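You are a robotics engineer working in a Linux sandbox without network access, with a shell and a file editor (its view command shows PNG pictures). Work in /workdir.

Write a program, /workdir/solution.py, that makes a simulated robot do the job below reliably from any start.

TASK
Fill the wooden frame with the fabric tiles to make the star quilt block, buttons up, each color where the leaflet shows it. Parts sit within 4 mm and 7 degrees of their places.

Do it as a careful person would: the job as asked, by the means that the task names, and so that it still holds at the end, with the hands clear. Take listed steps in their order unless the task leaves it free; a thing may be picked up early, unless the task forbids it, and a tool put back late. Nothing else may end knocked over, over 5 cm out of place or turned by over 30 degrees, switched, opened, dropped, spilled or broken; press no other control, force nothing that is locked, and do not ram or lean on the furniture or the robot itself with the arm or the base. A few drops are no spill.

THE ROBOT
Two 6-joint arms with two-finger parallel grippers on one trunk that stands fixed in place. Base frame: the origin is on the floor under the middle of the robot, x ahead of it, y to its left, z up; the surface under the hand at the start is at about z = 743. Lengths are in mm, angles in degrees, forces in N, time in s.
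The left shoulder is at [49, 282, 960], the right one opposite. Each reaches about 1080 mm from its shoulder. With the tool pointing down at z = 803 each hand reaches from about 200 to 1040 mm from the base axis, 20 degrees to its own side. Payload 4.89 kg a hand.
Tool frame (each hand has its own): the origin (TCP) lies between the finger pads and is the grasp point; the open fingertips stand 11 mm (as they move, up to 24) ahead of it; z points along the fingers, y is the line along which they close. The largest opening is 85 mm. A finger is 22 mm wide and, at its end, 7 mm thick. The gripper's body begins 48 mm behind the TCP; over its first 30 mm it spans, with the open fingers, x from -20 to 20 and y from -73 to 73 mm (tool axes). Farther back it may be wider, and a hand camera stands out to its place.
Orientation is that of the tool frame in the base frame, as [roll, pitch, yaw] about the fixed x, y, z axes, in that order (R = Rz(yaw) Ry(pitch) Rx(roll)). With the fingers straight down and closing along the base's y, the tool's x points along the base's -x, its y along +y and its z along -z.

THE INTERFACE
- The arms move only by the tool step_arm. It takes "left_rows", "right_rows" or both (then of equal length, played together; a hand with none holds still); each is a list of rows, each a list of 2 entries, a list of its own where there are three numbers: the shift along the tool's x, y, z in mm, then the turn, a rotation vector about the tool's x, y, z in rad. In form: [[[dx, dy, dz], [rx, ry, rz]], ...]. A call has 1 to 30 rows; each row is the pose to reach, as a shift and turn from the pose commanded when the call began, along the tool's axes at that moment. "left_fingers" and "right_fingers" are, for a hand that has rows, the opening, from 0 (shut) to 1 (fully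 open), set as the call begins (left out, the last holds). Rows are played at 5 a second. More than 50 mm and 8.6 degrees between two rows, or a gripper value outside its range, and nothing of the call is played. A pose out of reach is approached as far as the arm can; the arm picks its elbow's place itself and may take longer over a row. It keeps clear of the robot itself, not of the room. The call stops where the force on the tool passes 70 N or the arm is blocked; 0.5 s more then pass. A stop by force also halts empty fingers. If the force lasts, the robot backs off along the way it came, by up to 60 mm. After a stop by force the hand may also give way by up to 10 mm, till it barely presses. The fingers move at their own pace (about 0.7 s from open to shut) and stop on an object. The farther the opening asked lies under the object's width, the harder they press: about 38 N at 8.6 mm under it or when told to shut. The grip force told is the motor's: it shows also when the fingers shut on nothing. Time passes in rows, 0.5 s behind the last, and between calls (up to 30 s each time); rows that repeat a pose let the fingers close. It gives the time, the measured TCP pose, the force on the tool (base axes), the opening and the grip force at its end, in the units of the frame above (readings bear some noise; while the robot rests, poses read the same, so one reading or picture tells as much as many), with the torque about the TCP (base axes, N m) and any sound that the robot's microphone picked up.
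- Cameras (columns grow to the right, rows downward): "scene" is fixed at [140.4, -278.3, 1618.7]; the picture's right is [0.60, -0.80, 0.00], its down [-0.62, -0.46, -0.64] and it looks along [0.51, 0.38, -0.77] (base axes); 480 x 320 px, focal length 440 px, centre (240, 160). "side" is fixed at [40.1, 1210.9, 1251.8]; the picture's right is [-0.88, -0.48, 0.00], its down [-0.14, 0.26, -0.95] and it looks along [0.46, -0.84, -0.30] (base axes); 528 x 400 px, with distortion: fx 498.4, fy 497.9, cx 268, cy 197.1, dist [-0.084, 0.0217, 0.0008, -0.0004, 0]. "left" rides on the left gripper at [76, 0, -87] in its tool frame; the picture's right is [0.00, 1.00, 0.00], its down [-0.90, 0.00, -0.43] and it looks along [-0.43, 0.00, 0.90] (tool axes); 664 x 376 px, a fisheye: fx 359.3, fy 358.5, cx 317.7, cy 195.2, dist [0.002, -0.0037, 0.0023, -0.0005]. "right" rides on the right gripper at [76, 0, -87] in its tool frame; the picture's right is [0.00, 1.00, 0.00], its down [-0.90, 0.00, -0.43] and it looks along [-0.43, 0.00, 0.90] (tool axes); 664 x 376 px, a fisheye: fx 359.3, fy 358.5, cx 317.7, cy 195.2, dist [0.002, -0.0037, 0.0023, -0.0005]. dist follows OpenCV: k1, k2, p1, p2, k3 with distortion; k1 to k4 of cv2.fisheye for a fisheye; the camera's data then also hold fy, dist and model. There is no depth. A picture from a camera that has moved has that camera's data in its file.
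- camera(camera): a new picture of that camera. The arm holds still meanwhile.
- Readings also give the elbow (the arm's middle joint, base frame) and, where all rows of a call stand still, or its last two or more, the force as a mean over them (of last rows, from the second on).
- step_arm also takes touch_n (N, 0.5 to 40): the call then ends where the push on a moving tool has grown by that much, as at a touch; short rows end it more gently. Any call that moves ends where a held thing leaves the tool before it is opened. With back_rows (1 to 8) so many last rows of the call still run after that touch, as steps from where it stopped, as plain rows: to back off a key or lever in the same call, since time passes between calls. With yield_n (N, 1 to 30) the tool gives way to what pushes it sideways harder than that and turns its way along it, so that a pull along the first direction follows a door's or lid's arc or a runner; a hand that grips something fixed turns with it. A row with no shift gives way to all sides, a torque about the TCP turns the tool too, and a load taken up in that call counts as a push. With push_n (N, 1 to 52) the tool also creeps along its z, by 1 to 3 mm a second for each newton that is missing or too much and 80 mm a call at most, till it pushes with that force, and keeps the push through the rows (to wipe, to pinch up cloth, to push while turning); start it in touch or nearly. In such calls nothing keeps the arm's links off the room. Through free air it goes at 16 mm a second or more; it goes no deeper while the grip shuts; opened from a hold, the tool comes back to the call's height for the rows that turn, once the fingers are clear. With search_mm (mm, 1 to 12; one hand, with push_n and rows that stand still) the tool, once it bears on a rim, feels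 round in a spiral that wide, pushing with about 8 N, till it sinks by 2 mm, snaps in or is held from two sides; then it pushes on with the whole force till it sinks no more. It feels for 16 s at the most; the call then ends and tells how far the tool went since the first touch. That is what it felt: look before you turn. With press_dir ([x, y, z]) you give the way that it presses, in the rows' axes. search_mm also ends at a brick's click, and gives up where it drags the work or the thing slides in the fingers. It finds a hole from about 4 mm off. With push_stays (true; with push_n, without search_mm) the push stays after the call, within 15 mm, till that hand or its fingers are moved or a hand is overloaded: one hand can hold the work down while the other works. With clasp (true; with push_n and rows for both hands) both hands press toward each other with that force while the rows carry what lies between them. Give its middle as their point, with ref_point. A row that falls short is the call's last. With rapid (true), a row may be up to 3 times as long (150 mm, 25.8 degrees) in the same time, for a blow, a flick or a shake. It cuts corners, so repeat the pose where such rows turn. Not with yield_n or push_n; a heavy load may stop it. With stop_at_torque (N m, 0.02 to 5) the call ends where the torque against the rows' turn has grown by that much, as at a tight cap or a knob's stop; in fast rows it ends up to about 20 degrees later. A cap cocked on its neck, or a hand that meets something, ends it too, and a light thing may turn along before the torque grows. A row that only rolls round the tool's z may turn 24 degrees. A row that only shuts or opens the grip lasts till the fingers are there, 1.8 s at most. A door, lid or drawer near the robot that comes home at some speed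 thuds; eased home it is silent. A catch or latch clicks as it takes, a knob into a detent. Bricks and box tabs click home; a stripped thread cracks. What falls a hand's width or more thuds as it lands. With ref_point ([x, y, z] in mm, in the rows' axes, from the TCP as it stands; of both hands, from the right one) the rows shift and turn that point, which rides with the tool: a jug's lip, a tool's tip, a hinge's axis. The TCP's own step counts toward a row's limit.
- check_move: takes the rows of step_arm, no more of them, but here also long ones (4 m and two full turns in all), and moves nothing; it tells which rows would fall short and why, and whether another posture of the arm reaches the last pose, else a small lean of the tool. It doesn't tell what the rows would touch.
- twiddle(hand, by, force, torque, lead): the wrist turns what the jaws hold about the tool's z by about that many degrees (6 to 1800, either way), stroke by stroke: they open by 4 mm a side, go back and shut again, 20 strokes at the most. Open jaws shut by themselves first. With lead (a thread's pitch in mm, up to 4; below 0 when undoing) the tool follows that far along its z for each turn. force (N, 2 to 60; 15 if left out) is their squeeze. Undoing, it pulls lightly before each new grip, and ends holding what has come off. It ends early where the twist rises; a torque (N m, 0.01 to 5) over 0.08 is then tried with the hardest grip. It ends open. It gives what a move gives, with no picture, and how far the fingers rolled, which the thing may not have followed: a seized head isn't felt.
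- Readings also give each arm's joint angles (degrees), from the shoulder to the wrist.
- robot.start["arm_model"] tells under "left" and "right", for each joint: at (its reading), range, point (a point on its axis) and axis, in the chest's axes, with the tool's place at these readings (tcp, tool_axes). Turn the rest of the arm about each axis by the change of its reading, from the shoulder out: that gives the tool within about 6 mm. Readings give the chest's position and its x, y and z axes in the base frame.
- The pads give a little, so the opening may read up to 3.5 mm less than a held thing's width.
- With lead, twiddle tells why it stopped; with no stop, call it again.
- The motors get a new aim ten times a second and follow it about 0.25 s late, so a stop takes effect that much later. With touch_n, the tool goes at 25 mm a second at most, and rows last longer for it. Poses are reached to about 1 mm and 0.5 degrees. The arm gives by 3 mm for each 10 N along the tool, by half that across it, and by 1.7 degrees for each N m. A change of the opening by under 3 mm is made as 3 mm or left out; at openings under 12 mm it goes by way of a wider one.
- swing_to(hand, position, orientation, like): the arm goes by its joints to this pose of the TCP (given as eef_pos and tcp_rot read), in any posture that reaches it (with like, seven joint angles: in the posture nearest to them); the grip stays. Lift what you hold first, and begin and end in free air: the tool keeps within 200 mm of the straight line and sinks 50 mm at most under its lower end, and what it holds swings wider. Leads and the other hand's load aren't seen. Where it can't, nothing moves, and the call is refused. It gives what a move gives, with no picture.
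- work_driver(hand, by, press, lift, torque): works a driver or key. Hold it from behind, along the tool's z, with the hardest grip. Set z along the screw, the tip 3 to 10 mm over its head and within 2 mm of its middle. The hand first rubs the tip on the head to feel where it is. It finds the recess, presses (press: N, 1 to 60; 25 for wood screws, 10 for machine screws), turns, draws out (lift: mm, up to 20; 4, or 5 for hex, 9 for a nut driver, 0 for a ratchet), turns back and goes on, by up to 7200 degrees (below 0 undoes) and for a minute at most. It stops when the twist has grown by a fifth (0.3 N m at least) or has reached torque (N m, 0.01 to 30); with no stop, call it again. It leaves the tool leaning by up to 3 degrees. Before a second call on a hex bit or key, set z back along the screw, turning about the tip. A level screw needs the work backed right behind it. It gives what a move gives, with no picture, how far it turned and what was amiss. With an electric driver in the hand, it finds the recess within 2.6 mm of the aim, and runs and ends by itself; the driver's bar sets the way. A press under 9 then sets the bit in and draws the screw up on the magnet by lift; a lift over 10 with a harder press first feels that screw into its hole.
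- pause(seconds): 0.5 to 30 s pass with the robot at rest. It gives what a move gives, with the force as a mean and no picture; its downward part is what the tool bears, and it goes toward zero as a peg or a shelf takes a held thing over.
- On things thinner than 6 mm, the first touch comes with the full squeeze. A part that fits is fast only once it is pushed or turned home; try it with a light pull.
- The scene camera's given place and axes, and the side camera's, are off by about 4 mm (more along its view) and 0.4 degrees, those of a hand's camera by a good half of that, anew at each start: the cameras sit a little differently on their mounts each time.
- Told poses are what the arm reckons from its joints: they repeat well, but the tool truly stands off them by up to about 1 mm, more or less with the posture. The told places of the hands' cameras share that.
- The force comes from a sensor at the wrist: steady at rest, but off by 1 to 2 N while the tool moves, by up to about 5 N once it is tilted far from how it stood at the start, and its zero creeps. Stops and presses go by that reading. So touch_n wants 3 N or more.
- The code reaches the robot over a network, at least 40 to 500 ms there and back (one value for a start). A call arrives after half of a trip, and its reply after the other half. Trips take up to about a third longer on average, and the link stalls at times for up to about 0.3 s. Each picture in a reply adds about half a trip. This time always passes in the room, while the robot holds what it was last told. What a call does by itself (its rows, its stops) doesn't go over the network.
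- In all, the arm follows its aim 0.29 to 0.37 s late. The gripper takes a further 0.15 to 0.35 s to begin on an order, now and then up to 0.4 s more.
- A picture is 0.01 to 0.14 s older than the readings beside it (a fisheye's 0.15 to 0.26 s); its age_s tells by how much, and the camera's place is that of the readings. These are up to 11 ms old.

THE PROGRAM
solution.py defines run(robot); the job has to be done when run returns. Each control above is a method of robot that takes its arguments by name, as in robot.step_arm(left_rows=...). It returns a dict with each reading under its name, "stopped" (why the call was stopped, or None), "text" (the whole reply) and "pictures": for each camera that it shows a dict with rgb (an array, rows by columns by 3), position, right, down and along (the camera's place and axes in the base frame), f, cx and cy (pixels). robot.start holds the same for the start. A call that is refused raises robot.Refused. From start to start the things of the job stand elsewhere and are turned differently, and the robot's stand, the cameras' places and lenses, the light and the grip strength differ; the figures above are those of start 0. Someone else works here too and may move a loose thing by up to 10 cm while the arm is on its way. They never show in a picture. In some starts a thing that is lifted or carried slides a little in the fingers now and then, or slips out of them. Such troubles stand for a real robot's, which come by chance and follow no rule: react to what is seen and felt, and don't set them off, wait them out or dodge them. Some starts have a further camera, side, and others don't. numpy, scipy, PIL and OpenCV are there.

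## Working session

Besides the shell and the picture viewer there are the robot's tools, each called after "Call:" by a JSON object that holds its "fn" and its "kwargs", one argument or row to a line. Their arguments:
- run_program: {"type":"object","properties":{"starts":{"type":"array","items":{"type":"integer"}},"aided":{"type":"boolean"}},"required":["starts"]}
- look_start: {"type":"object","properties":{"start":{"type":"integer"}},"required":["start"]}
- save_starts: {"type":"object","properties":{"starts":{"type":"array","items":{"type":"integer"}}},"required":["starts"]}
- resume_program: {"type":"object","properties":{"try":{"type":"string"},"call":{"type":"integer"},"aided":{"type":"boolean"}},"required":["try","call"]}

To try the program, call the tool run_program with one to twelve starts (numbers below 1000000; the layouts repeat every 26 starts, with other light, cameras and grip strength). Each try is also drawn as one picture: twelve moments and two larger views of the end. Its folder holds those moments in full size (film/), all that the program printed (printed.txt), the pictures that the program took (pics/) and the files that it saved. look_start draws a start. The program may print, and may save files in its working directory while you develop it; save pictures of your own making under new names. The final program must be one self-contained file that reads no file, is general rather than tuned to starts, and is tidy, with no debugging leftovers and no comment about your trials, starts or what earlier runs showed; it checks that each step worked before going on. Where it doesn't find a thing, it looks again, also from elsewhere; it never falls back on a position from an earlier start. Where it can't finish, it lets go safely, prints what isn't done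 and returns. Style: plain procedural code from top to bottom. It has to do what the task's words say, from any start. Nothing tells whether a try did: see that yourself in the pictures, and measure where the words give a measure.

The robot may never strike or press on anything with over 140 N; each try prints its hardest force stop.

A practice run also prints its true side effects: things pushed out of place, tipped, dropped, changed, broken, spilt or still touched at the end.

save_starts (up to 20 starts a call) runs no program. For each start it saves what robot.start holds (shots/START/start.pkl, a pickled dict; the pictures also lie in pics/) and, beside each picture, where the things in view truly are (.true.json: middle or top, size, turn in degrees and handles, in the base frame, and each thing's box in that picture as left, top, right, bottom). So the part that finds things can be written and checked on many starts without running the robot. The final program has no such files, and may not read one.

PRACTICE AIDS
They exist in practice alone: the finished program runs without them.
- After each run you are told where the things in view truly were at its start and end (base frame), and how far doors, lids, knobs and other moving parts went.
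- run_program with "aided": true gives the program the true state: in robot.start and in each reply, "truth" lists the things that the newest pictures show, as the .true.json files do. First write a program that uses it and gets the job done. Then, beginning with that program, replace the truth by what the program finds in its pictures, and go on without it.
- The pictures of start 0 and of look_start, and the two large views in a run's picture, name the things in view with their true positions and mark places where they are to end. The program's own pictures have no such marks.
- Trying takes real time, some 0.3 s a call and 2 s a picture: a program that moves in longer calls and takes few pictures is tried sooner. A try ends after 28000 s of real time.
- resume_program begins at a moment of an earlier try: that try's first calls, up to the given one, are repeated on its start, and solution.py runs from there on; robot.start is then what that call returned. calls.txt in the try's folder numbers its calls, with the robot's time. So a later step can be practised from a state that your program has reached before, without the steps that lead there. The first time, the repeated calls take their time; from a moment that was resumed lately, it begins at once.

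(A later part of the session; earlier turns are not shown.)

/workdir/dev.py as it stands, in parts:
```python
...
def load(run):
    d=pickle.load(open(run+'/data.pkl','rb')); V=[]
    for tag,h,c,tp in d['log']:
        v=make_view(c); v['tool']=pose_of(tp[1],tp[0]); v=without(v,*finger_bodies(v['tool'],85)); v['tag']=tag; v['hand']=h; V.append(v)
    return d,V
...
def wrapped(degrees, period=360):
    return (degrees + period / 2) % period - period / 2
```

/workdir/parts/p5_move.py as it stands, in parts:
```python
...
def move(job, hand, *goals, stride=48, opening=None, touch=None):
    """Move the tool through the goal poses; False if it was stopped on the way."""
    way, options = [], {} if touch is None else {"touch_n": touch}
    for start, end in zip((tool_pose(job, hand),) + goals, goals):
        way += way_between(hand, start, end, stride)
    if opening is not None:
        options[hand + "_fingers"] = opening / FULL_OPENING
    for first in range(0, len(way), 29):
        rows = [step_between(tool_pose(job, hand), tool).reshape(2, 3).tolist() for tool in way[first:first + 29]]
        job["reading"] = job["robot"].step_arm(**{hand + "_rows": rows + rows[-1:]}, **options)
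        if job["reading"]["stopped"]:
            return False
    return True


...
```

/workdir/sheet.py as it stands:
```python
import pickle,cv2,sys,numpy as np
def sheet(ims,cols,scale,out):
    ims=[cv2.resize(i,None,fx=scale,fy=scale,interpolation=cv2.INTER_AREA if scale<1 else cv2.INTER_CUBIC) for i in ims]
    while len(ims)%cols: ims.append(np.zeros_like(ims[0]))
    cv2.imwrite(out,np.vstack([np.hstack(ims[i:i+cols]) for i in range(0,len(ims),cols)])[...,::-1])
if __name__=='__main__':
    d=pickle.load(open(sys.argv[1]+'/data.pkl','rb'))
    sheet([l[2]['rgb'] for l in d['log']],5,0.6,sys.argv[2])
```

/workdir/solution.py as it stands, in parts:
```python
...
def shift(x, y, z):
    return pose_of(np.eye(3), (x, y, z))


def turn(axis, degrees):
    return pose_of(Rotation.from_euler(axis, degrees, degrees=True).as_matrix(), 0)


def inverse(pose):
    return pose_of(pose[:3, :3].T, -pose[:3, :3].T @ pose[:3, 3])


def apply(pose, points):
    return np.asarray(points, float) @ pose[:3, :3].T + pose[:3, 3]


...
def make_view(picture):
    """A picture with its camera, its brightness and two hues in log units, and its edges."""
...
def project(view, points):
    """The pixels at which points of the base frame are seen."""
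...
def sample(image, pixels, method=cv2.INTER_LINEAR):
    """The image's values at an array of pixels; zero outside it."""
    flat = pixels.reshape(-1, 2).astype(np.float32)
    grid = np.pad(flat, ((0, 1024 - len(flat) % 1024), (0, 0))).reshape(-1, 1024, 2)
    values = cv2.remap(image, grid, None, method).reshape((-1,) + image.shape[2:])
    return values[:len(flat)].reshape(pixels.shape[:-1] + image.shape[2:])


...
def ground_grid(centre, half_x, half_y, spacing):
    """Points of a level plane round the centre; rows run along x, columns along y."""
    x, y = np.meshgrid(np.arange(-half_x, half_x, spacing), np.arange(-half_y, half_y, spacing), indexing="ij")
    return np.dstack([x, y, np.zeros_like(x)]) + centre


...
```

Call:
{"fn": "run_program", "kwargs": {
  "starts": [111,112,113,114,115,116,117,118,119,120,121,122]
}}

```text
start 111: the program ran to its end; ended at 701 s after 361 calls; force stops 0; side effects: none; picture: runs/016_start111/film.png
truly, at the start (base frame, mm): block frame middle [793.0, 46.0, 761.0], turned -92.0 degrees; large square tile middle [935.0, 377.0, 765.0], turned 65.0 degrees; small square tile middle [923.0, 244.0, 765.0], turned -78.0 degrees; small square tile middle [675.0, 353.0, 765.0], turned -78.0 degrees; small square tile middle [744.0, -251.0, 765.0], turned 117.0 degrees; small square tile middle [797.0, -325.0, 765.0], turned 65.0 degrees; large triangle tile middle [659.0, 258.0, 765.0], turned -160.0 degrees; large triangle tile middle [798.0, 415.0, 765.0], turned 137.0 degrees; large triangle tile middle [892.0, -147.0, 765.0], turned -89.0 degrees; large triangle tile middle [662.0, -290.0, 765.0], turned 65.0 degrees; small triangle tile middle [831.0, 214.0, 765.0], turned 3.0 degrees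; small triangle tile middle [602.0, -112.0, 755.0], turned -70.0 degrees; small triangle tile middle [874.0, -216.0, 765.0], turned 80.0 degrees; small triangle tile middle [582.0, -189.0, 755.0], turned 123.0 degrees; small triangle tile middle [769.0, 260.0, 765.0], turned -84.0 degrees; small triangle tile middle [827.0, -130.0, 765.0], turned -98.0 degrees
truly, at the end (base frame, mm): block frame middle [793.0, 46.0, 761.0], turned -91.0 degrees; large square tile middle [794.0, 46.0, 773.0], turned -2.0 degrees; small square tile middle [860.0, -24.0, 773.0], turned -91.0 degrees; small square tile middle [863.0, 111.0, 773.0], turned -91.0 degrees; small square tile middle [727.0, 115.0, 773.0], turned 178.0 degrees; small square tile middle [724.0, -21.0, 773.0], turned 89.0 degrees; large triangle tile middle [793.0, -23.0, 773.0], turned 178.0 degrees; large triangle tile middle [796.0, 114.0, 773.0], turned -1.0 degrees; large triangle tile middle [862.0, 44.0, 773.0], turned -91.0 degrees; large triangle tile middle [725.0, 48.0, 773.0], turned 88.0 degrees; small triangle tile middle [772.0, 114.0, 773.0], turned -2.0 degrees; small triangle tile middle [862.0, 66.0, 773.0], turned -92.0 degrees; small triangle tile middle [726.0, 25.0, 773.0], turned 89.0 degrees; small triangle tile middle [815.0, -23.0, 773.0], turned 179.0 degrees; small triangle tile middle [818.0, 112.0, 773.0], turned 88.0 degrees; small triangle tile middle [769.0, -22.0, 773.0], turned -91.0 degrees
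A green tile has slipped out; it will be taken up again.
A cream tile needs a new grip; it will be taken up again.
A cream tile needs a new grip; it will be taken up again.
The star block is laid.

start 112: the program ran to its end; ended at 649 s after 347 calls; force stops 0; side effects: none; picture: runs/016_start112/film.png
truly, at the start (base frame, mm): block frame middle [760.0, 156.0, 767.0], turned -92.0 degrees; large square tile middle [910.0, 444.0, 771.0], turned -101.0 degrees; small square tile middle [898.0, 316.0, 771.0], turned 158.0 degrees; small square tile middle [592.0, 430.0, 761.0], turned -152.0 degrees; small square tile middle [710.0, -214.0, 771.0], turned -67.0 degrees; small square tile middle [778.0, -179.0, 771.0], turned -99.0 degrees; large triangle tile middle [598.0, 326.0, 765.0], turned -26.0 degrees; large triangle tile middle [697.0, 511.0, 771.0], turned -10.0 degrees; large triangle tile middle [857.0, -37.0, 771.0], turned -89.0 degrees; large triangle tile middle [544.0, 24.0, 761.0], turned -58.0 degrees; small triangle tile middle [799.0, 325.0, 771.0], turned 3.0 degrees; small triangle tile middle [694.0, -44.0, 771.0], turned -113.0 degrees; small triangle tile middle [838.0, -106.0, 771.0], turned 80.0 degrees; small triangle tile middle [568.0, -76.0, 761.0], turned 94.0 degrees; small triangle tile middle [711.0, 364.0, 771.0], turned 41.0 degrees; small triangle tile middle [792.0, -20.0, 771.0], turned -98.0 degrees
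truly, at the end (base frame, mm): block frame middle [760.0, 157.0, 767.0], turned -92.0 degrees; large square tile middle [761.0, 157.0, 779.0], turned 178.0 degrees; small square tile middle [694.0, 227.0, 779.0], turned 178.0 degrees; small square tile middle [825.0, 86.0, 779.0], turned 178.0 degrees; small square tile middle [830.0, 222.0, 779.0], turned -2.0 degrees; small square tile middle [689.0, 92.0, 779.0], turned -92.0 degrees; large triangle tile middle [692.0, 160.0, 779.0], turned 88.0 degrees; large triangle tile middle [761.0, 225.0, 779.0], turned -2.0 degrees; large triangle tile middle [758.0, 89.0, 779.0], turned 178.0 degrees; large triangle tile middle [828.0, 155.0, 779.0], turned -92.0 degrees; small triangle tile middle [739.0, 225.0, 779.0], turned -2.0 degrees; small triangle tile middle [828.0, 177.0, 779.0], turned -93.0 degrees; small triangle tile middle [693.0, 136.0, 779.0], turned 87.0 degrees; small triangle tile middle [781.0, 87.0, 779.0], turned 178.0 degrees; small triangle tile middle [786.0, 224.0, 779.0], turned 88.0 degrees; small triangle tile middle [693.0, 182.0, 779.0], turned 177.0 degrees
A green tile needs a new grip; it will be taken up again.
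A yellow tile could not be taken where it was seen; looking again.
A yellow tile could not be taken where it was seen; looking again.
The star block is laid.

start 113: the program ran to its end; ended at 604 s after 336 calls; force stops 0; side effects: none; picture: runs/016_start113/film.png
truly, at the start (base frame, mm): block frame middle [724.0, 161.0, 765.0], turned -95.0 degrees; large square tile middle [876.0, 424.0, 768.0], turned 92.0 degrees; small square tile middle [859.0, 304.0, 768.0], turned 128.0 degrees; small square tile middle [600.0, 506.0, 766.0], turned -117.0 degrees; small square tile middle [545.0, 27.0, 763.0], turned 2.0 degrees; small square tile middle [735.0, -208.0, 768.0], turned 60.0 degrees; large triangle tile middle [551.0, 377.0, 761.0], turned -154.0 degrees; large triangle tile middle [745.0, 522.0, 768.0], turned -114.0 degrees; large triangle tile middle [811.0, -37.0, 768.0], turned -92.0 degrees; large triangle tile middle [648.0, -186.0, 768.0], turned -91.0 degrees; small triangle tile middle [772.0, 327.0, 768.0], turned 0.0 degrees; small triangle tile middle [526.0, -38.0, 758.0], turned -15.0 degrees; small triangle tile middle [832.0, -129.0, 768.0], turned 80.0 degrees; small triangle tile middle [679.0, -79.0, 768.0], turned -15.0 degrees; small triangle tile middle [713.0, 377.0, 768.0], turned -87.0 degrees; small triangle tile middle [747.0, -17.0, 768.0], turned -101.0 degrees
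truly, at the end (base frame, mm): block frame middle [724.0, 161.0, 765.0], turned -95.0 degrees; large square tile middle [725.0, 162.0, 776.0], turned 86.0 degrees; small square tile middle [786.0, 87.0, 776.0], turned 85.0 degrees; small square tile middle [662.0, 235.0, 776.0], turned -95.0 degrees; small square tile middle [798.0, 223.0, 776.0], turned -5.0 degrees; small square tile middle [651.0, 99.0, 776.0], turned 85.0 degrees; large triangle tile middle [656.0, 166.0, 776.0], turned 85.0 degrees; large triangle tile middle [792.0, 155.0, 776.0], turned -95.0 degrees; large triangle tile middle [720.0, 93.0, 776.0], turned 175.0 degrees; large triangle tile middle [730.0, 229.0, 776.0], turned -5.0 degrees; small triangle tile middle [794.0, 177.0, 776.0], turned -95.0 degrees; small triangle tile middle [655.0, 144.0, 776.0], turned 85.0 degrees; small triangle tile middle [742.0, 92.0, 776.0], turned 175.0 degrees; small triangle tile middle [708.0, 231.0, 776.0], turned -5.0 degrees; small triangle tile middle [658.0, 189.0, 776.0], turned 175.0 degrees; small triangle tile middle [698.0, 95.0, 776.0], turned -95.0 degrees
A red tile has slipped out; it will be taken up again.
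The star block is laid.

start 114: the program ran to its end; ended at 530 s after 304 calls; force stops 0; side effects: none; picture: runs/016_start114/film.png
truly, at the start (base frame, mm): block frame middle [775.0, 117.0, 759.0], turned -90.0 degrees; large square tile middle [870.0, 460.0, 762.0], turned -138.0 degrees; small square tile middle [876.0, 285.0, 762.0], turned -84.0 degrees; small square tile middle [602.0, 422.0, 757.0], turned -36.0 degrees; small square tile middle [589.0, 237.0, 752.0], turned 12.0 degrees; small square tile middle [816.0, -270.0, 761.0], turned -57.0 degrees; large triangle tile middle [675.0, 317.0, 762.0], turned 86.0 degrees; large triangle tile middle [752.0, 427.0, 762.0], turned -94.0 degrees; large triangle tile middle [883.0, -50.0, 762.0], turned -84.0 degrees; large triangle tile middle [731.0, -101.0, 762.0], turned -99.0 degrees; small triangle tile middle [809.0, 287.0, 762.0], turned 5.0 degrees; small triangle tile middle [599.0, -182.0, 752.0], turned -45.0 degrees; small triangle tile middle [910.0, -147.0, 762.0], turned 9.0 degrees; small triangle tile middle [591.0, -70.0, 752.0], turned -94.0 degrees; small triangle tile middle [746.0, 331.0, 762.0], turned -82.0 degrees; small triangle tile middle [813.0, -58.0, 762.0], turned -96.0 degrees
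truly, at the end (base frame, mm): block frame middle [776.0, 117.0, 759.0], turned -90.0 degrees; large square tile middle [776.0, 117.0, 770.0], turned -180.0 degrees; small square tile middle [844.0, 185.0, 770.0], turned -90.0 degrees; small square tile middle [707.0, 49.0, 770.0], turned -90.0 degrees; small square tile middle [708.0, 185.0, 770.0], turned 0.0 degrees; small square tile middle [843.0, 49.0, 770.0], turned 90.0 degrees; large triangle tile middle [707.0, 117.0, 770.0], turned 90.0 degrees; large triangle tile middle [844.0, 117.0, 770.0], turned -90.0 degrees; large triangle tile middle [776.0, 49.0, 770.0], turned 180.0 degrees; large triangle tile middle [777.0, 185.0, 770.0], turned 0.0 degrees; small triangle tile middle [753.0, 185.0, 770.0], turned -1.0 degrees; small triangle tile middle [843.0, 140.0, 770.0], turned -90.0 degrees; small triangle tile middle [707.0, 94.0, 770.0], turned 90.0 degrees; small triangle tile middle [799.0, 49.0, 770.0], turned 180.0 degrees; small triangle tile middle [799.0, 185.0, 770.0], turned 89.0 degrees; small triangle tile middle [843.0, 95.0, 770.0], turned 0.0 degrees
The star block is laid.

start 115: the program ran to its end; ended at 539 s after 307 calls; force stops 0; side effects: none; picture: runs/016_start115/film.png
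truly, at the start (base frame, mm): block frame middle [843.0, 190.0, 762.0], turned -91.0 degrees; large square tile middle [954.0, 489.0, 766.0], turned 151.0 degrees; small square tile middle [955.0, 344.0, 766.0], turned 141.0 degrees; small square tile middle [698.0, 579.0, 763.0], turned 54.0 degrees; small square tile middle [644.0, 25.0, 756.0], turned 81.0 degrees; small square tile middle [858.0, -198.0, 764.0], turned -68.0 degrees; large triangle tile middle [771.0, 431.0, 766.0], turned 100.0 degrees; large triangle tile middle [820.0, 549.0, 766.0], turned 7.0 degrees; large triangle tile middle [944.0, -2.0, 766.0], turned -88.0 degrees; large triangle tile middle [724.0, -177.0, 766.0], turned 85.0 degrees; small triangle tile middle [879.0, 359.0, 766.0], turned 4.0 degrees; small triangle tile middle [629.0, -170.0, 756.0], turned 156.0 degrees; small triangle tile middle [926.0, -71.0, 766.0], turned 81.0 degrees; small triangle tile middle [653.0, -73.0, 756.0], turned -69.0 degrees; small triangle tile middle [654.0, 325.0, 756.0], turned 145.0 degrees; small triangle tile middle [821.0, -13.0, 766.0], turned 113.0 degrees
truly, at the end (base frame, mm): block frame middle [843.0, 190.0, 762.0], turned -91.0 degrees; large square tile middle [843.0, 190.0, 774.0], turned 179.0 degrees; small square tile middle [912.0, 257.0, 774.0], turned 179.0 degrees; small square tile middle [910.0, 121.0, 774.0], turned -91.0 degrees; small square tile middle [776.0, 259.0, 774.0], turned 89.0 degrees; small square tile middle [774.0, 123.0, 774.0], turned 89.0 degrees; large triangle tile middle [775.0, 191.0, 774.0], turned 89.0 degrees; large triangle tile middle [844.0, 258.0, 774.0], turned -1.0 degrees; large triangle tile middle [911.0, 188.0, 774.0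], turned -91.0 degrees; large triangle tile middle [842.0, 122.0, 774.0], turned 179.0 degrees; small triangle tile middle [822.0, 259.0, 774.0], turned -1.0 degrees; small triangle tile middle [865.0, 121.0, 774.0], turned 179.0 degrees; small triangle tile middle [775.0, 168.0, 774.0], turned 89.0 degrees; small triangle tile middle [911.0, 212.0, 774.0], turned -91.0 degrees; small triangle tile middle [775.0, 215.0, 774.0], turned 179.0 degrees; small triangle tile middle [867.0, 257.0, 774.0], turned 89.0 degrees
The star block is laid.

start 116: the program ran to its end; ended at 543 s after 319 calls; force stops 0; side effects: none; picture: runs/016_start116/film.png
truly, at the start (base frame, mm): block frame middle [775.0, 238.0, 755.0], turned -89.0 degrees; large square tile middle [913.0, 527.0, 759.0], turned -139.0 degrees; small square tile middle [873.0, 407.0, 759.0], turned -83.0 degrees; small square tile middle [641.0, 570.0, 759.0], turned -7.0 degrees; small square tile middle [694.0, -97.0, 759.0], turned -50.0 degrees; small square tile middle [767.0, -119.0, 759.0], turned 120.0 degrees; large triangle tile middle [591.0, 377.0, 749.0], turned 32.0 degrees; large triangle tile middle [728.0, 520.0, 759.0], turned 100.0 degrees; large triangle tile middle [881.0, 49.0, 759.0], turned -86.0 degrees; large triangle tile middle [594.0, -2.0, 749.0], turned 80.0 degrees; small triangle tile middle [806.0, 408.0, 759.0], turned 6.0 degrees; small triangle tile middle [745.0, 67.0, 759.0], turned -97.0 degrees; small triangle tile middle [865.0, -21.0, 759.0], turned 83.0 degrees; small triangle tile middle [596.0, -105.0, 749.0], turned -66.0 degrees; small triangle tile middle [706.0, 406.0, 759.0], turned 142.0 degrees; small triangle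 tile middle [815.0, 63.0, 759.0], turned -95.0 degrees
truly, at the end (base frame, mm): block frame middle [775.0, 238.0, 755.0], turned -89.0 degrees; large square tile middle [775.0, 237.0, 767.0], turned -179.0 degrees; small square tile middle [844.0, 170.0, 767.0], turned -89.0 degrees; small square tile middle [842.0, 306.0, 767.0], turned 1.0 degrees; small square tile middle [706.0, 305.0, 767.0], turned 1.0 degrees; small square tile middle [708.0, 169.0, 767.0], turned -179.0 degrees; large triangle tile middle [775.0, 305.0, 767.0], turned 1.0 degrees; large triangle tile middle [707.0, 237.0, 767.0], turned 91.0 degrees; large triangle tile middle [843.0, 239.0, 767.0], turned -89.0 degrees; large triangle tile middle [776.0, 169.0, 767.0], turned -179.0 degrees; small triangle tile middle [751.0, 306.0, 767.0], turned 1.0 degrees; small triangle tile middle [799.0, 170.0, 767.0], turned -180.0 degrees; small triangle tile middle [708.0, 214.0, 767.0], turned 91.0 degrees; small triangle tile middle [843.0, 262.0, 767.0], turned -89.0 degrees; small triangle tile middle [798.0, 306.0, 767.0], turned 91.0 degrees; small triangle tile middle [707.0, 259.0, 767.0], turned -180.0 degrees
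A yellow tile needs a new grip; it will be taken up again.
The star block is laid.

start 117: the program ran to its end; ended at 534 s after 324 calls; force stops 0; side effects: none; picture: runs/016_start117/film.png
truly, at the start (base frame, mm): block frame middle [791.0, 286.0, 764.0], turned -88.0 degrees; large square tile middle [917.0, 597.0, 768.0], turned -144.0 degrees; small square tile middle [885.0, 458.0, 768.0], turned -82.0 degrees; small square tile middle [676.0, 634.0, 768.0], turned -18.0 degrees; small square tile middle [713.0, 38.0, 768.0], turned 131.0 degrees; small square tile middle [805.0, -44.0, 768.0], turned -102.0 degrees; large triangle tile middle [625.0, 532.0, 765.0], turned -159.0 degrees; large triangle tile middle [781.0, 641.0, 768.0], turned 27.0 degrees; large triangle tile middle [902.0, 100.0, 768.0], turned -85.0 degrees; large triangle tile middle [669.0, -63.0, 768.0], turned 161.0 degrees; small triangle tile middle [818.0, 457.0, 768.0], turned 7.0 degrees; small triangle tile middle [765.0, 115.0, 768.0], turned -96.0 degrees; small triangle tile middle [888.0, 30.0, 768.0], turned 84.0 degrees; small triangle tile middle [620.0, 140.0, 758.0], turned -151.0 degrees; small triangle tile middle [753.0, 499.0, 768.0], turned -80.0 degrees; small triangle tile middle [835.0, 113.0, 768.0], turned -94.0 degrees
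truly, at the end (base frame, mm): block frame middle [791.0, 286.0, 764.0], turned -88.0 degrees; large square tile middle [791.0, 288.0, 776.0], turned -178.0 degrees; small square tile middle [856.0, 357.0, 776.0], turned -88.0 degrees; small square tile middle [725.0, 216.0, 776.0], turned -88.0 degrees; small square tile middle [720.0, 352.0, 776.0], turned -178.0 degrees; small square tile middle [861.0, 221.0, 776.0], turned -88.0 degrees; large triangle tile middle [723.0, 283.0, 776.0], turned 92.0 degrees; large triangle tile middle [788.0, 355.0, 776.0], turned 2.0 degrees; large triangle tile middle [859.0, 289.0, 776.0], turned -88.0 degrees; large triangle tile middle [794.0, 218.0, 776.0], turned -178.0 degrees; small triangle tile middle [765.0, 354.0, 776.0], turned 2.0 degrees; small triangle tile middle [858.0, 312.0, 776.0], turned -88.0 degrees; small triangle tile middle [724.0, 261.0, 776.0], turned 92.0 degrees; small triangle tile middle [817.0, 219.0, 776.0], turned -178.0 degrees; small triangle tile middle [723.0, 306.0, 776.0], turned -178.0 degrees; small triangle tile middle [860.0, 266.0, 776.0], turned 2.0 degrees
A blue tile has slipped out; it will be taken up again.
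The star block is laid.

start 118: the program ran to its end; ended at 610 s after 347 calls; force stops 0; side effects: none; picture: runs/016_start118/film.png
truly, at the start (base frame, mm): block frame middle [757.0, 127.0, 755.0], turned -86.0 degrees; large square tile middle [834.0, 405.0, 758.0], turned 129.0 degrees; small square tile middle [845.0, 301.0, 758.0], turned -80.0 degrees; small square tile middle [538.0, 382.0, 748.0], turned -158.0 degrees; small square tile middle [618.0, -38.0, 757.0], turned 112.0 degrees; small square tile middle [755.0, -250.0, 758.0], turned 34.0 degrees; large triangle tile middle [617.0, 292.0, 758.0], turned 36.0 degrees; large triangle tile middle [640.0, 471.0, 758.0], turned -155.0 degrees; large triangle tile middle [874.0, -56.0, 758.0], turned -83.0 degrees; large triangle tile middle [675.0, -190.0, 758.0], turned 98.0 degrees; small triangle tile middle [778.0, 298.0, 758.0], turned 9.0 degrees; small triangle tile middle [737.0, -45.0, 758.0], turned -94.0 degrees; small triangle tile middle [862.0, -126.0, 758.0], turned 86.0 degrees; small triangle tile middle [605.0, -199.0, 748.0], turned -33.0 degrees; small triangle tile middle [712.0, 338.0, 758.0], turned -78.0 degrees; small triangle tile middle [807.0, -45.0, 758.0], turned -92.0 degrees
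truly, at the end (base frame, mm): block frame middle [757.0, 127.0, 755.0], turned -86.0 degrees; large square tile middle [757.0, 127.0, 766.0], turned 94.0 degrees; small square tile middle [820.0, 200.0, 766.0], turned -86.0 degrees; small square tile middle [684.0, 190.0, 766.0], turned -176.0 degrees; small square tile middle [829.0, 63.0, 766.0], turned 94.0 degrees; small square tile middle [694.0, 54.0, 766.0], turned 94.0 degrees; large triangle tile middle [753.0, 195.0, 766.0], turned 4.0 degrees; large triangle tile middle [825.0, 131.0, 766.0], turned -86.0 degrees; large triangle tile middle [763.0, 59.0, 766.0], turned -176.0 degrees; large triangle tile middle [689.0, 122.0, 766.0], turned 94.0 degrees; small triangle tile middle [730.0, 193.0, 766.0], turned 4.0 degrees; small triangle tile middle [785.0, 61.0, 766.0], turned -176.0 degrees; small triangle tile middle [692.0, 99.0, 766.0], turned 94.0 degrees; small triangle tile middle [823.0, 154.0, 766.0], turned -86.0 degrees; small triangle tile middle [775.0, 195.0, 766.0], turned 94.0 degrees; small triangle tile middle [826.0, 109.0, 766.0], turned 4.0 degrees
A green tile needs a new grip; it will be taken up again.
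A red tile could not be taken where it was seen; looking again.
The star block is laid.

start 119: the program ran to its end; ended at 724 s after 380 calls; force stops 0; side effects: none; picture: runs/016_start119/film.png
truly, at the start (base frame, mm): block frame middle [772.0, 102.0, 763.0], turned -92.0 degrees; large square tile middle [915.0, 409.0, 767.0], turned 126.0 degrees; small square tile middle [895.0, 278.0, 767.0], turned -26.0 degrees; small square tile middle [594.0, 371.0, 757.0], turned -43.0 degrees; small square tile middle [596.0, -11.0, 762.0], turned -167.0 degrees; small square tile middle [743.0, -271.0, 767.0], turned -111.0 degrees; large triangle tile middle [620.0, 281.0, 765.0], turned -175.0 degrees; large triangle tile middle [759.0, 413.0, 767.0], turned -96.0 degrees; large triangle tile middle [869.0, -92.0, 767.0], turned -89.0 degrees; large triangle tile middle [622.0, -280.0, 767.0], turned 165.0 degrees; small triangle tile middle [811.0, 270.0, 767.0], turned 3.0 degrees; small triangle tile middle [577.0, -140.0, 757.0], turned 142.0 degrees; small triangle tile middle [835.0, -262.0, 767.0], turned 131.0 degrees; small triangle tile middle [684.0, -147.0, 767.0], turned 106.0 degrees; small triangle tile middle [749.0, 317.0, 767.0], turned -84.0 degrees; small triangle tile middle [754.0, -69.0, 767.0], turned -112.0 degrees
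truly, at the end (base frame, mm): block frame middle [772.0, 102.0, 763.0], turned -92.0 degrees; large square tile middle [772.0, 101.0, 775.0], turned 88.0 degrees; small square tile middle [841.0, 167.0, 775.0], turned -2.0 degrees; small square tile middle [706.0, 172.0, 775.0], turned -92.0 degrees; small square tile middle [838.0, 31.0, 775.0], turned 178.0 degrees; small square tile middle [701.0, 36.0, 775.0], turned -92.0 degrees; large triangle tile middle [704.0, 104.0, 775.0], turned 88.0 degrees; large triangle tile middle [770.0, 33.0, 775.0], turned 178.0 degrees; large triangle tile middle [774.0, 170.0, 775.0], turned -2.0 degrees; large triangle tile middle [840.0, 99.0, 775.0], turned -92.0 degrees; small triangle tile middle [751.0, 171.0, 775.0], turned -2.0 degrees; small triangle tile middle [841.0, 122.0, 775.0], turned -92.0 degrees; small triangle tile middle [792.0, 33.0, 775.0], turned 178.0 degrees; small triangle tile middle [705.0, 81.0, 775.0], turned 88.0 degrees; small triangle tile middle [704.0, 127.0, 775.0], turned 177.0 degrees; small triangle tile middle [839.0, 77.0, 775.0], turned -2.0 degrees
A cream tile could not be taken where it was seen; looking again.
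A cream tile could not be taken where it was seen; looking again.
A cream tile could not be taken where it was seen; looking again.
The star block is laid.

start 120: the program ran to its end; ended at 552 s after 291 calls; force stops 0; side effects: none; picture: runs/016_start120/film.png
truly, at the start (base frame, mm): block frame middle [743.0, 261.0, 758.0], turned -90.0 degrees; large square tile middle [815.0, 616.0, 762.0], turned -4.0 degrees; small square tile middle [859.0, 471.0, 762.0], turned -129.0 degrees; small square tile middle [611.0, 558.0, 762.0], turned 131.0 degrees; small square tile middle [625.0, 100.0, 762.0], turned 125.0 degrees; small square tile middle [761.0, -77.0, 762.0], turned -44.0 degrees; large triangle tile middle [601.0, 437.0, 762.0], turned -155.0 degrees; large triangle tile middle [718.0, 571.0, 762.0], turned -94.0 degrees; large triangle tile middle [847.0, 71.0, 762.0], turned -87.0 degrees; large triangle tile middle [642.0, -101.0, 762.0], turned -54.0 degrees; small triangle tile middle [775.0, 431.0, 762.0], turned 5.0 degrees; small triangle tile middle [645.0, 5.0, 762.0], turned -106.0 degrees; small triangle tile middle [877.0, -18.0, 762.0], turned 56.0 degrees; small triangle tile middle [546.0, 73.0, 752.0], turned 71.0 degrees; small triangle tile middle [712.0, 475.0, 762.0], turned -82.0 degrees; small triangle tile middle [781.0, 86.0, 762.0], turned -96.0 degrees
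truly, at the end (base frame, mm): block frame middle [743.0, 261.0, 758.0], turned -90.0 degrees; large square tile middle [743.0, 261.0, 770.0], turned 0.0 degrees; small square tile middle [675.0, 193.0, 770.0], turned -180.0 degrees; small square tile middle [810.0, 193.0, 770.0], turned 90.0 degrees; small square tile middle [674.0, 329.0, 770.0], turned -180.0 degrees; small square tile middle [810.0, 329.0, 770.0], turned 0.0 degrees; large triangle tile middle [674.0, 261.0, 770.0], turned 90.0 degrees; large triangle tile middle [743.0, 193.0, 770.0], turned 180.0 degrees; large triangle tile middle [810.0, 262.0, 770.0], turned -90.0 degrees; large triangle tile middle [742.0, 329.0, 770.0], turned 0.0 degrees; small triangle tile middle [720.0, 329.0, 770.0], turned 0.0 degrees; small triangle tile middle [809.0, 285.0, 770.0], turned -91.0 degrees; small triangle tile middle [674.0, 239.0, 770.0], turned 90.0 degrees; small triangle tile middle [765.0, 194.0, 770.0], turned 180.0 degrees; small triangle tile middle [675.0, 283.0, 770.0], turned 180.0 degrees; small triangle tile middle [811.0, 238.0, 770.0], turned 0.0 degrees
The star block is laid.

start 121: the program ran to its end; ended at 579 s after 338 calls; force stops 0; side effects: none; picture: runs/016_start121/film.png
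truly, at the start (base frame, mm): block frame middle [774.0, 148.0, 764.0], turned -96.0 degrees; large square tile middle [955.0, 414.0, 767.0], turned -29.0 degrees; small square tile middle [902.0, 284.0, 767.0], turned -52.0 degrees; small square tile middle [676.0, 422.0, 767.0], turned -71.0 degrees; small square tile middle [621.0, 8.0, 767.0], turned 36.0 degrees; small square tile middle [706.0, -187.0, 767.0], turned 118.0 degrees; large triangle tile middle [577.0, 335.0, 757.0], turned -91.0 degrees; large triangle tile middle [832.0, 510.0, 767.0], turned 178.0 degrees; large triangle tile middle [857.0, -53.0, 767.0], turned -93.0 degrees; large triangle tile middle [599.0, -83.0, 767.0], turned -131.0 degrees; small triangle tile middle [826.0, 313.0, 767.0], turned -1.0 degrees; small triangle tile middle [695.0, -5.0, 767.0], turned 124.0 degrees; small triangle tile middle [833.0, -120.0, 767.0], turned 76.0 degrees; small triangle tile middle [723.0, -91.0, 767.0], turned -16.0 degrees; small triangle tile middle [768.0, 364.0, 767.0], turned -88.0 degrees; small triangle tile middle [793.0, -30.0, 767.0], turned -102.0 degrees
truly, at the end (base frame, mm): block frame middle [774.0, 148.0, 764.0], turned -96.0 degrees; large square tile middle [775.0, 148.0, 775.0], turned -6.0 degrees; small square tile middle [835.0, 72.0, 775.0], turned -96.0 degrees; small square tile middle [849.0, 208.0, 775.0], turned -96.0 degrees; small square tile middle [714.0, 223.0, 775.0], turned 84.0 degrees; small square tile middle [700.0, 87.0, 775.0], turned 174.0 degrees; large triangle tile middle [782.0, 215.0, 775.0], turned -6.0 degrees; large triangle tile middle [706.0, 154.0, 775.0], turned 84.0 degrees; large triangle tile middle [768.0, 80.0, 775.0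], turned 174.0 degrees; large triangle tile middle [842.0, 140.0, 775.0], turned -96.0 degrees; small triangle tile middle [844.0, 163.0, 775.0], turned -96.0 degrees; small triangle tile middle [790.0, 77.0, 775.0], turned 174.0 degrees; small triangle tile middle [706.0, 132.0, 775.0], turned 84.0 degrees; small triangle tile middle [759.0, 218.0, 775.0], turned -6.0 degrees; small triangle tile middle [710.0, 178.0, 775.0], turned 173.0 degrees; small triangle tile middle [839.0, 118.0, 775.0], turned -6.0 degrees
A blue tile could not be taken where it was seen; looking again.
The star block is laid.

start 122: the program ran to its end; ended at 683 s after 302 calls; force stops 0; side effects: none; picture: runs/016_start122/film.png
truly, at the start (base frame, mm): block frame middle [817.0, 182.0, 766.0], turned -93.0 degrees; large square tile middle [931.0, 499.0, 770.0], turned -13.0 degrees; small square tile middle [930.0, 366.0, 770.0], turned -75.0 degrees; small square tile middle [724.0, 550.0, 770.0], turned -97.0 degrees; small square tile middle [686.0, -39.0, 770.0], turned 89.0 degrees; small square tile middle [866.0, -208.0, 768.0], turned -70.0 degrees; large triangle tile middle [655.0, 357.0, 760.0], turned 92.0 degrees; large triangle tile middle [809.0, 493.0, 770.0], turned -97.0 degrees; large triangle tile middle [911.0, -13.0, 770.0], turned -90.0 degrees; large triangle tile middle [658.0, -165.0, 770.0], turned -24.0 degrees; small triangle tile middle [859.0, 350.0, 770.0], turned 2.0 degrees; small triangle tile middle [614.0, -4.0, 760.0], turned -160.0 degrees; small triangle tile middle [891.0, -82.0, 770.0], turned 79.0 degrees; small triangle tile middle [780.0, -59.0, 770.0], turned -13.0 degrees; small triangle tile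 middle [739.0, 389.0, 770.0], turned 149.0 degrees; small triangle tile middle [800.0, 15.0, 770.0], turned 28.0 degrees
truly, at the end (base frame, mm): block frame middle [817.0, 182.0, 766.0], turned -93.0 degrees; large square tile middle [818.0, 182.0, 778.0], turned -3.0 degrees; small square tile middle [889.0, 247.0, 778.0], turned -93.0 degrees; small square tile middle [753.0, 254.0, 778.0], turned -93.0 degrees; small square tile middle [882.0, 111.0, 778.0], turned 87.0 degrees; small square tile middle [746.0, 118.0, 778.0], turned 87.0 degrees; large triangle tile middle [749.0, 185.0, 778.0], turned 87.0 degrees; large triangle tile middle [813.0, 114.0, 778.0], turned 177.0 degrees; large triangle tile middle [885.0, 179.0, 778.0], turned -93.0 degrees; large triangle tile middle [822.0, 250.0, 778.0], turned -3.0 degrees; small triangle tile middle [886.0, 201.0, 778.0], turned -93.0 degrees; small triangle tile middle [838.0, 113.0, 778.0], turned 177.0 degrees; small triangle tile middle [748.0, 163.0, 778.0], turned 87.0 degrees; small triangle tile middle [798.0, 252.0, 778.0], turned -2.0 degrees; small triangle tile middle [844.0, 249.0, 778.0], turned 87.0 degrees; small triangle tile middle [885.0, 156.0, 778.0], turned -3.0 degrees
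The star block is laid.
```

```bash
cd /workdir && cat > t34.py <<'E'
from dev import *
import json
from PIL import Image
END={111:"793 46 761 -91|794 46 -2|860 -24 -91|863 111 -91|727 115 178|724 -21 89|793 -23 178|796 114 -1|862 44 -91|725 48 88|772 114 -2|862 66 -92|726 25 89|815 -23 179|818 112 88|769 -22 -91",
112:"760 157 767 -92|761 157 178|694 227 178|825 86 178|830 222 -2|689 92 -92|692 160 88|761 225 -2|758 89 178|828 155 -92|739 225 -2|828 177 -93|693 136 87|781 87 178|786 224 88|693 182 177",
113:"724 161 765 -95|725 162 86|786 87 85|662 235 -95|798 223 -5|651 99 85|656 166 85|792 155 -95|720 93 175|730 229 -5|794 177 -95|655 144 85|742 92 175|708 231 -5|658 189 175|698 95 -95",
114:"776 117 759 -90|776 117 -180|844 185 -90|707 49 -90|708 185 0|843 49 90|707 117 90|844 117 -90|776 49 180|777 185 0|753 185 -1|843 140 -90|707 94 90|799 49 180|799 185 89|843 95 0",
115:"843 190 762 -91|843 190 179|912 257 179|910 121 -91|776 259 89|774 123 89|775 191 89|844 258 -1|911 188 -91|842 122 179|822 259 -1|865 121 179|775 168 89|911 212 -91|775 215 179|867 257 89",
116:"775 238 755 -89|775 237 -179|844 170 -89|842 306 1|706 305 1|708 169 -179|775 305 1|707 237 91|843 239 -89|776 169 -179|751 306 1|799 170 -180|708 214 91|843 262 -89|798 306 91|707 259 -180",
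117:"791 286 764 -88|791 288 -178|856 357 -88|725 216 -88|720 352 -178|861 221 -88|723 283 92|788 355 2|859 289 -88|794 218 -178|765 354 2|858 312 -88|724 261 92|817 219 -178|723 306 -178|860 266 2",
118:"757 127 755 -86|757 127 94|820 200 -86|684 190 -176|829 63 94|694 54 94|753 195 4|825 131 -86|763 59 -176|689 122 94|730 193 4|785 61 -176|692 99 94|823 154 -86|775 195 94|826 109 4",
119:"772 102 763 -92|772 101 88|841 167 -2|706 172 -92|838 31 178|701 36 -92|704 104 88|770 33 178|774 170 -2|840 99 -92|751 171 -2|841 122 -92|792 33 178|705 81 88|704 127 177|839 77 -2",
120:"743 261 758 -90|743 261 0|675 193 -180|810 193 90|674 329 -180|810 329 0|674 261 90|743 193 180|810 262 -90|742 329 0|720 329 0|809 285 -91|674 239 90|765 194 180|675 283 180|811 238 0",
121:"774 148 764 -96|775 148 -6|835 72 -96|849 208 -96|714 223 84|700 87 174|782 215 -6|706 154 84|768 80 174|842 140 -96|844 163 -96|790 77 174|706 132 84|759 218 -6|710 178 173|839 118 -6",
122:"817 182 766 -93|818 182 -3|889 247 -93|753 254 -93|882 111 87|746 118 87|749 185 87|813 114 177|885 179 -93|822 250 -3|886 201 -93|838 113 177|748 163 87|798 252 -2|844 249 87|885 156 -3"}
N=np.array([apply(turn('z',a),(x,y,0))[:2] for a in range(0,360,90) for x,y in((0,0),(67.5,67.5),(0,67.5),(22.5,67.5),(-22.5,67.5))])
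ims=[]
def pic(f):
    p=json.load(open(f[:-3]+'json'));p['rgb']=np.array(Image.open(f).convert('RGB'));return make_view(p)
for r,s in END.items():
    R=[np.array(x.split(),float) for x in s.split('|')];F=shift(*R[0][:2],R[0][2]-9.5)@turn('z',R[0][3]+90);T=np.array(R[1:])
    L=apply(inverse(F),T*(1,1,0))[:,:2];d=np.linalg.norm(L[:,None]-N,axis=2).min(1)
    print(r,'max off %.1f mm, %.0f deg'%(d.max(),abs(wrapped(T[:,2]-R[0][3],90)).max()),end='; ')
    fs=sorted(glob.glob('runs/016_start%d/pics/*[lt]*t.png'%r),key=lambda f:int(f.split('/')[-1].split('_')[0]));fs=sorted([f for f in glob.glob('runs/016_start%d/pics/*.png'%r) if 'left' in f or 'right' in f],key=lambda f:int(f.split('/')[-1].split('_')[0]))
    v=pic(fs[-2]);g=apply(F,ground_grid(np.array([0,0,23.]),120,120,1)[::-1,::-1]);im=sample(v['picture']['rgb'],project(v,g)).copy();cv2.putText(im,str(r),(2,14),0,.5,(0,0,255),2);ims.append(im)
v=pic(fs[10]);P=F@shift(176,0,-10)@turn('y',-60)
for y in (120,-120): ims.append(sample(v['picture']['rgb'],project(v,apply(P,ground_grid(np.array([130,y,0.]),120,120,1)[::-1,::-1]))).copy())
sheet(ims,4,1.2,'v/b.png')
E
python t34.py; echo; cmp solution.py runs/016_start122/solution.py && echo same file
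```

```text
111 max off 1.9 mm, 1 deg; 112 max off 2.0 mm, 1 deg; 113 max off 2.4 mm, 1 deg; 114 max off 1.6 mm, 1 deg; 115 max off 1.6 mm, 0 deg; 116 max off 1.7 mm, 1 deg; 117 max off 2.0 mm, 0 deg; 118 max off 1.5 mm, 0 deg; 119 max off 1.6 mm, 1 deg; 120 max off 2.1 mm, 1 deg; 121 max off 2.0 mm, 1 deg; 122 max off 2.1 mm, 1 deg; 
same file
```

View /workdir/v/b.png

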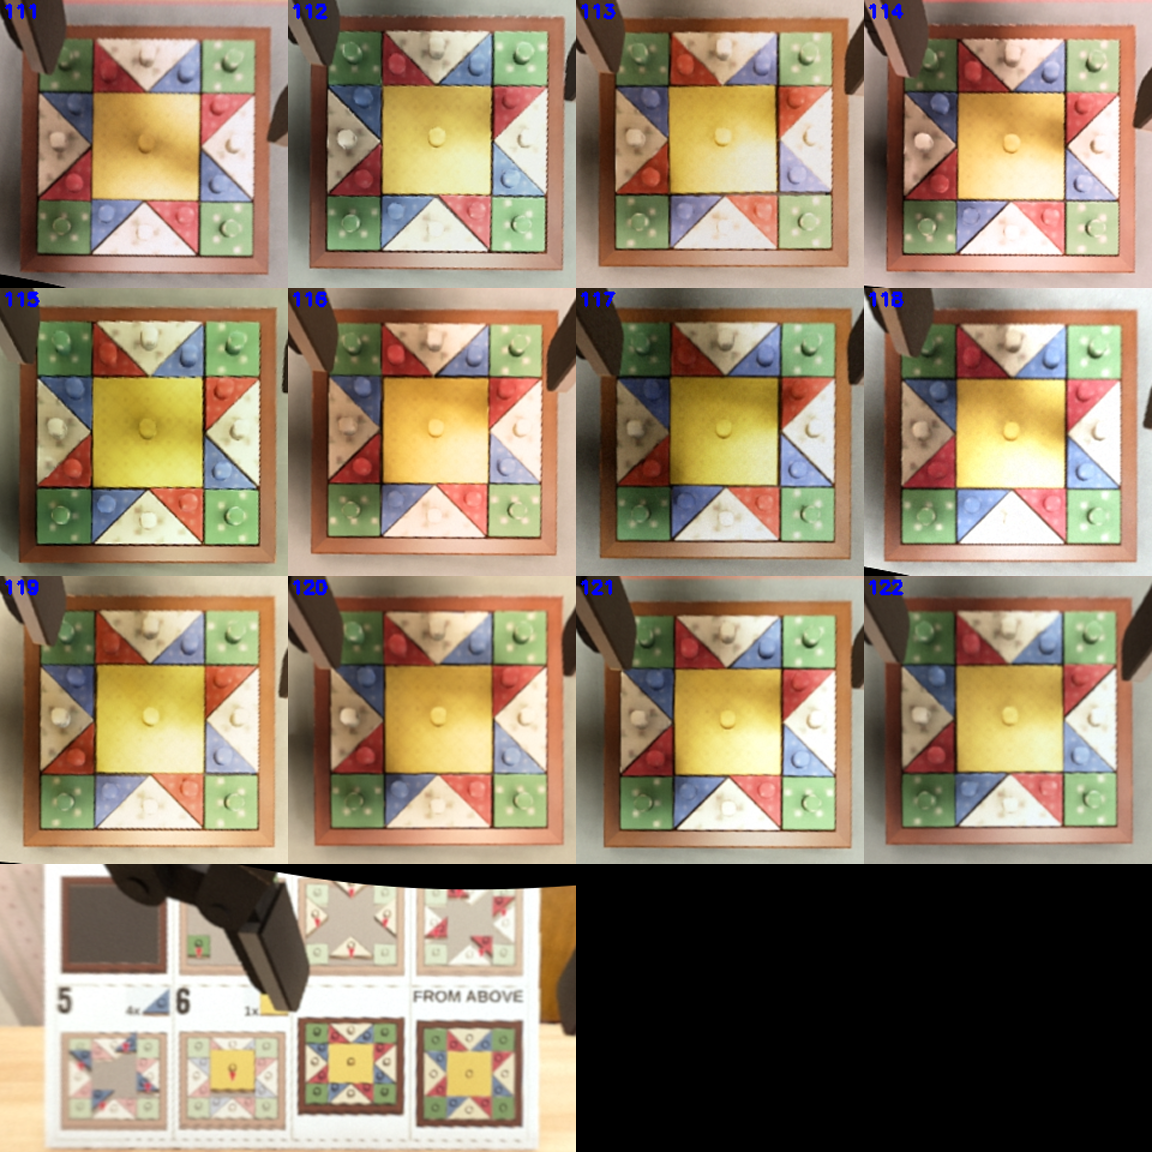

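```bash
cd /workdir && sed -n 100,200p runs/016_start119/calls.txt | cut -c1-70 | awk '{printf "%s | ", $0} NR%3==0{print ""}' | sed 's/step_arm/s/g; s/  */ /g' | head -50
```

```text
100 193.3 s s | 101 193.6 s camera | 102 196.9 s s | 
103 198.6 s s | 104 200.2 s s | 105 202.8 s s | 
106 202.9 s camera | 107 206.1 s s | 108 208.1 s s | 
109 209.6 s s | 110 211.3 s s | 111 212.7 s s | 
112 213.0 s camera | 113 215.1 s s | 114 219.1 s s | 
115 222.1 s s | 116 222.3 s camera | 117 225.6 s s | 
118 227.4 s s | 119 229.0 s s | 120 232.5 s s | 
121 232.7 s camera | 122 235.6 s s | 123 237.2 s s | 
124 239.2 s s | 125 240.7 s s | 126 242.1 s s | 
127 242.2 s camera | 128 244.9 s s | 129 245.1 s camera | 
130 248.2 s s | 131 248.4 s camera | 132 251.5 s s | 
133 251.7 s camera | 134 254.6 s s | 135 254.8 s camera | 
136 258.1 s s | 137 259.8 s s | 138 261.4 s s | 
139 265.2 s s | 140 265.4 s camera | 141 266.8 s s | 
142 268.4 s s | 143 268.6 s camera | 144 271.6 s s | 
145 273.4 s s | 146 275.3 s s | 147 276.9 s s | 
148 278.3 s s | 149 278.6 s camera | 150 280.6 s s | 
151 285.0 s s | 152 288.0 s s | 153 288.2 s camera | 
154 291.3 s s | 155 291.5 s camera | 156 294.4 s s | 
157 294.6 s camera | 158 302.3 s s | 159 302.4 s camera | 
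160 304.8 s s | 161 305.0 s camera | 162 308.1 s s | 
163 308.4 s camera | 164 311.6 s s | 165 311.8 s camera | 
166 319.6 s s | 167 319.8 s camera | 168 321.6 s s | 
169 321.8 s camera | 170 324.7 s s | 171 324.9 s camera | 
172 327.8 s s | 173 328.0 s camera | 174 332.0 s s | 
175 336.4 s s | 176 341.7 s s | 177 341.9 s camera | 
178 345.2 s s | 179 346.4 s s | 180 347.8 s s | 
181 349.0 s s | 182 350.8 s s | 183 356.0 s s | 
184 359.0 s s | 185 359.2 s camera | 186 362.3 s s | 
187 362.5 s camera | 188 365.4 s s | 189 365.6 s camera | 
190 372.1 s s | 191 372.2 s camera | 192 375.8 s s | 
193 377.6 s s | 194 379.2 s s | 195 383.4 s s | 
196 383.7 s camera | 197 386.8 s s | 198 388.4 s s | 
199 390.1 s s | 200 391.7 s s | 
```

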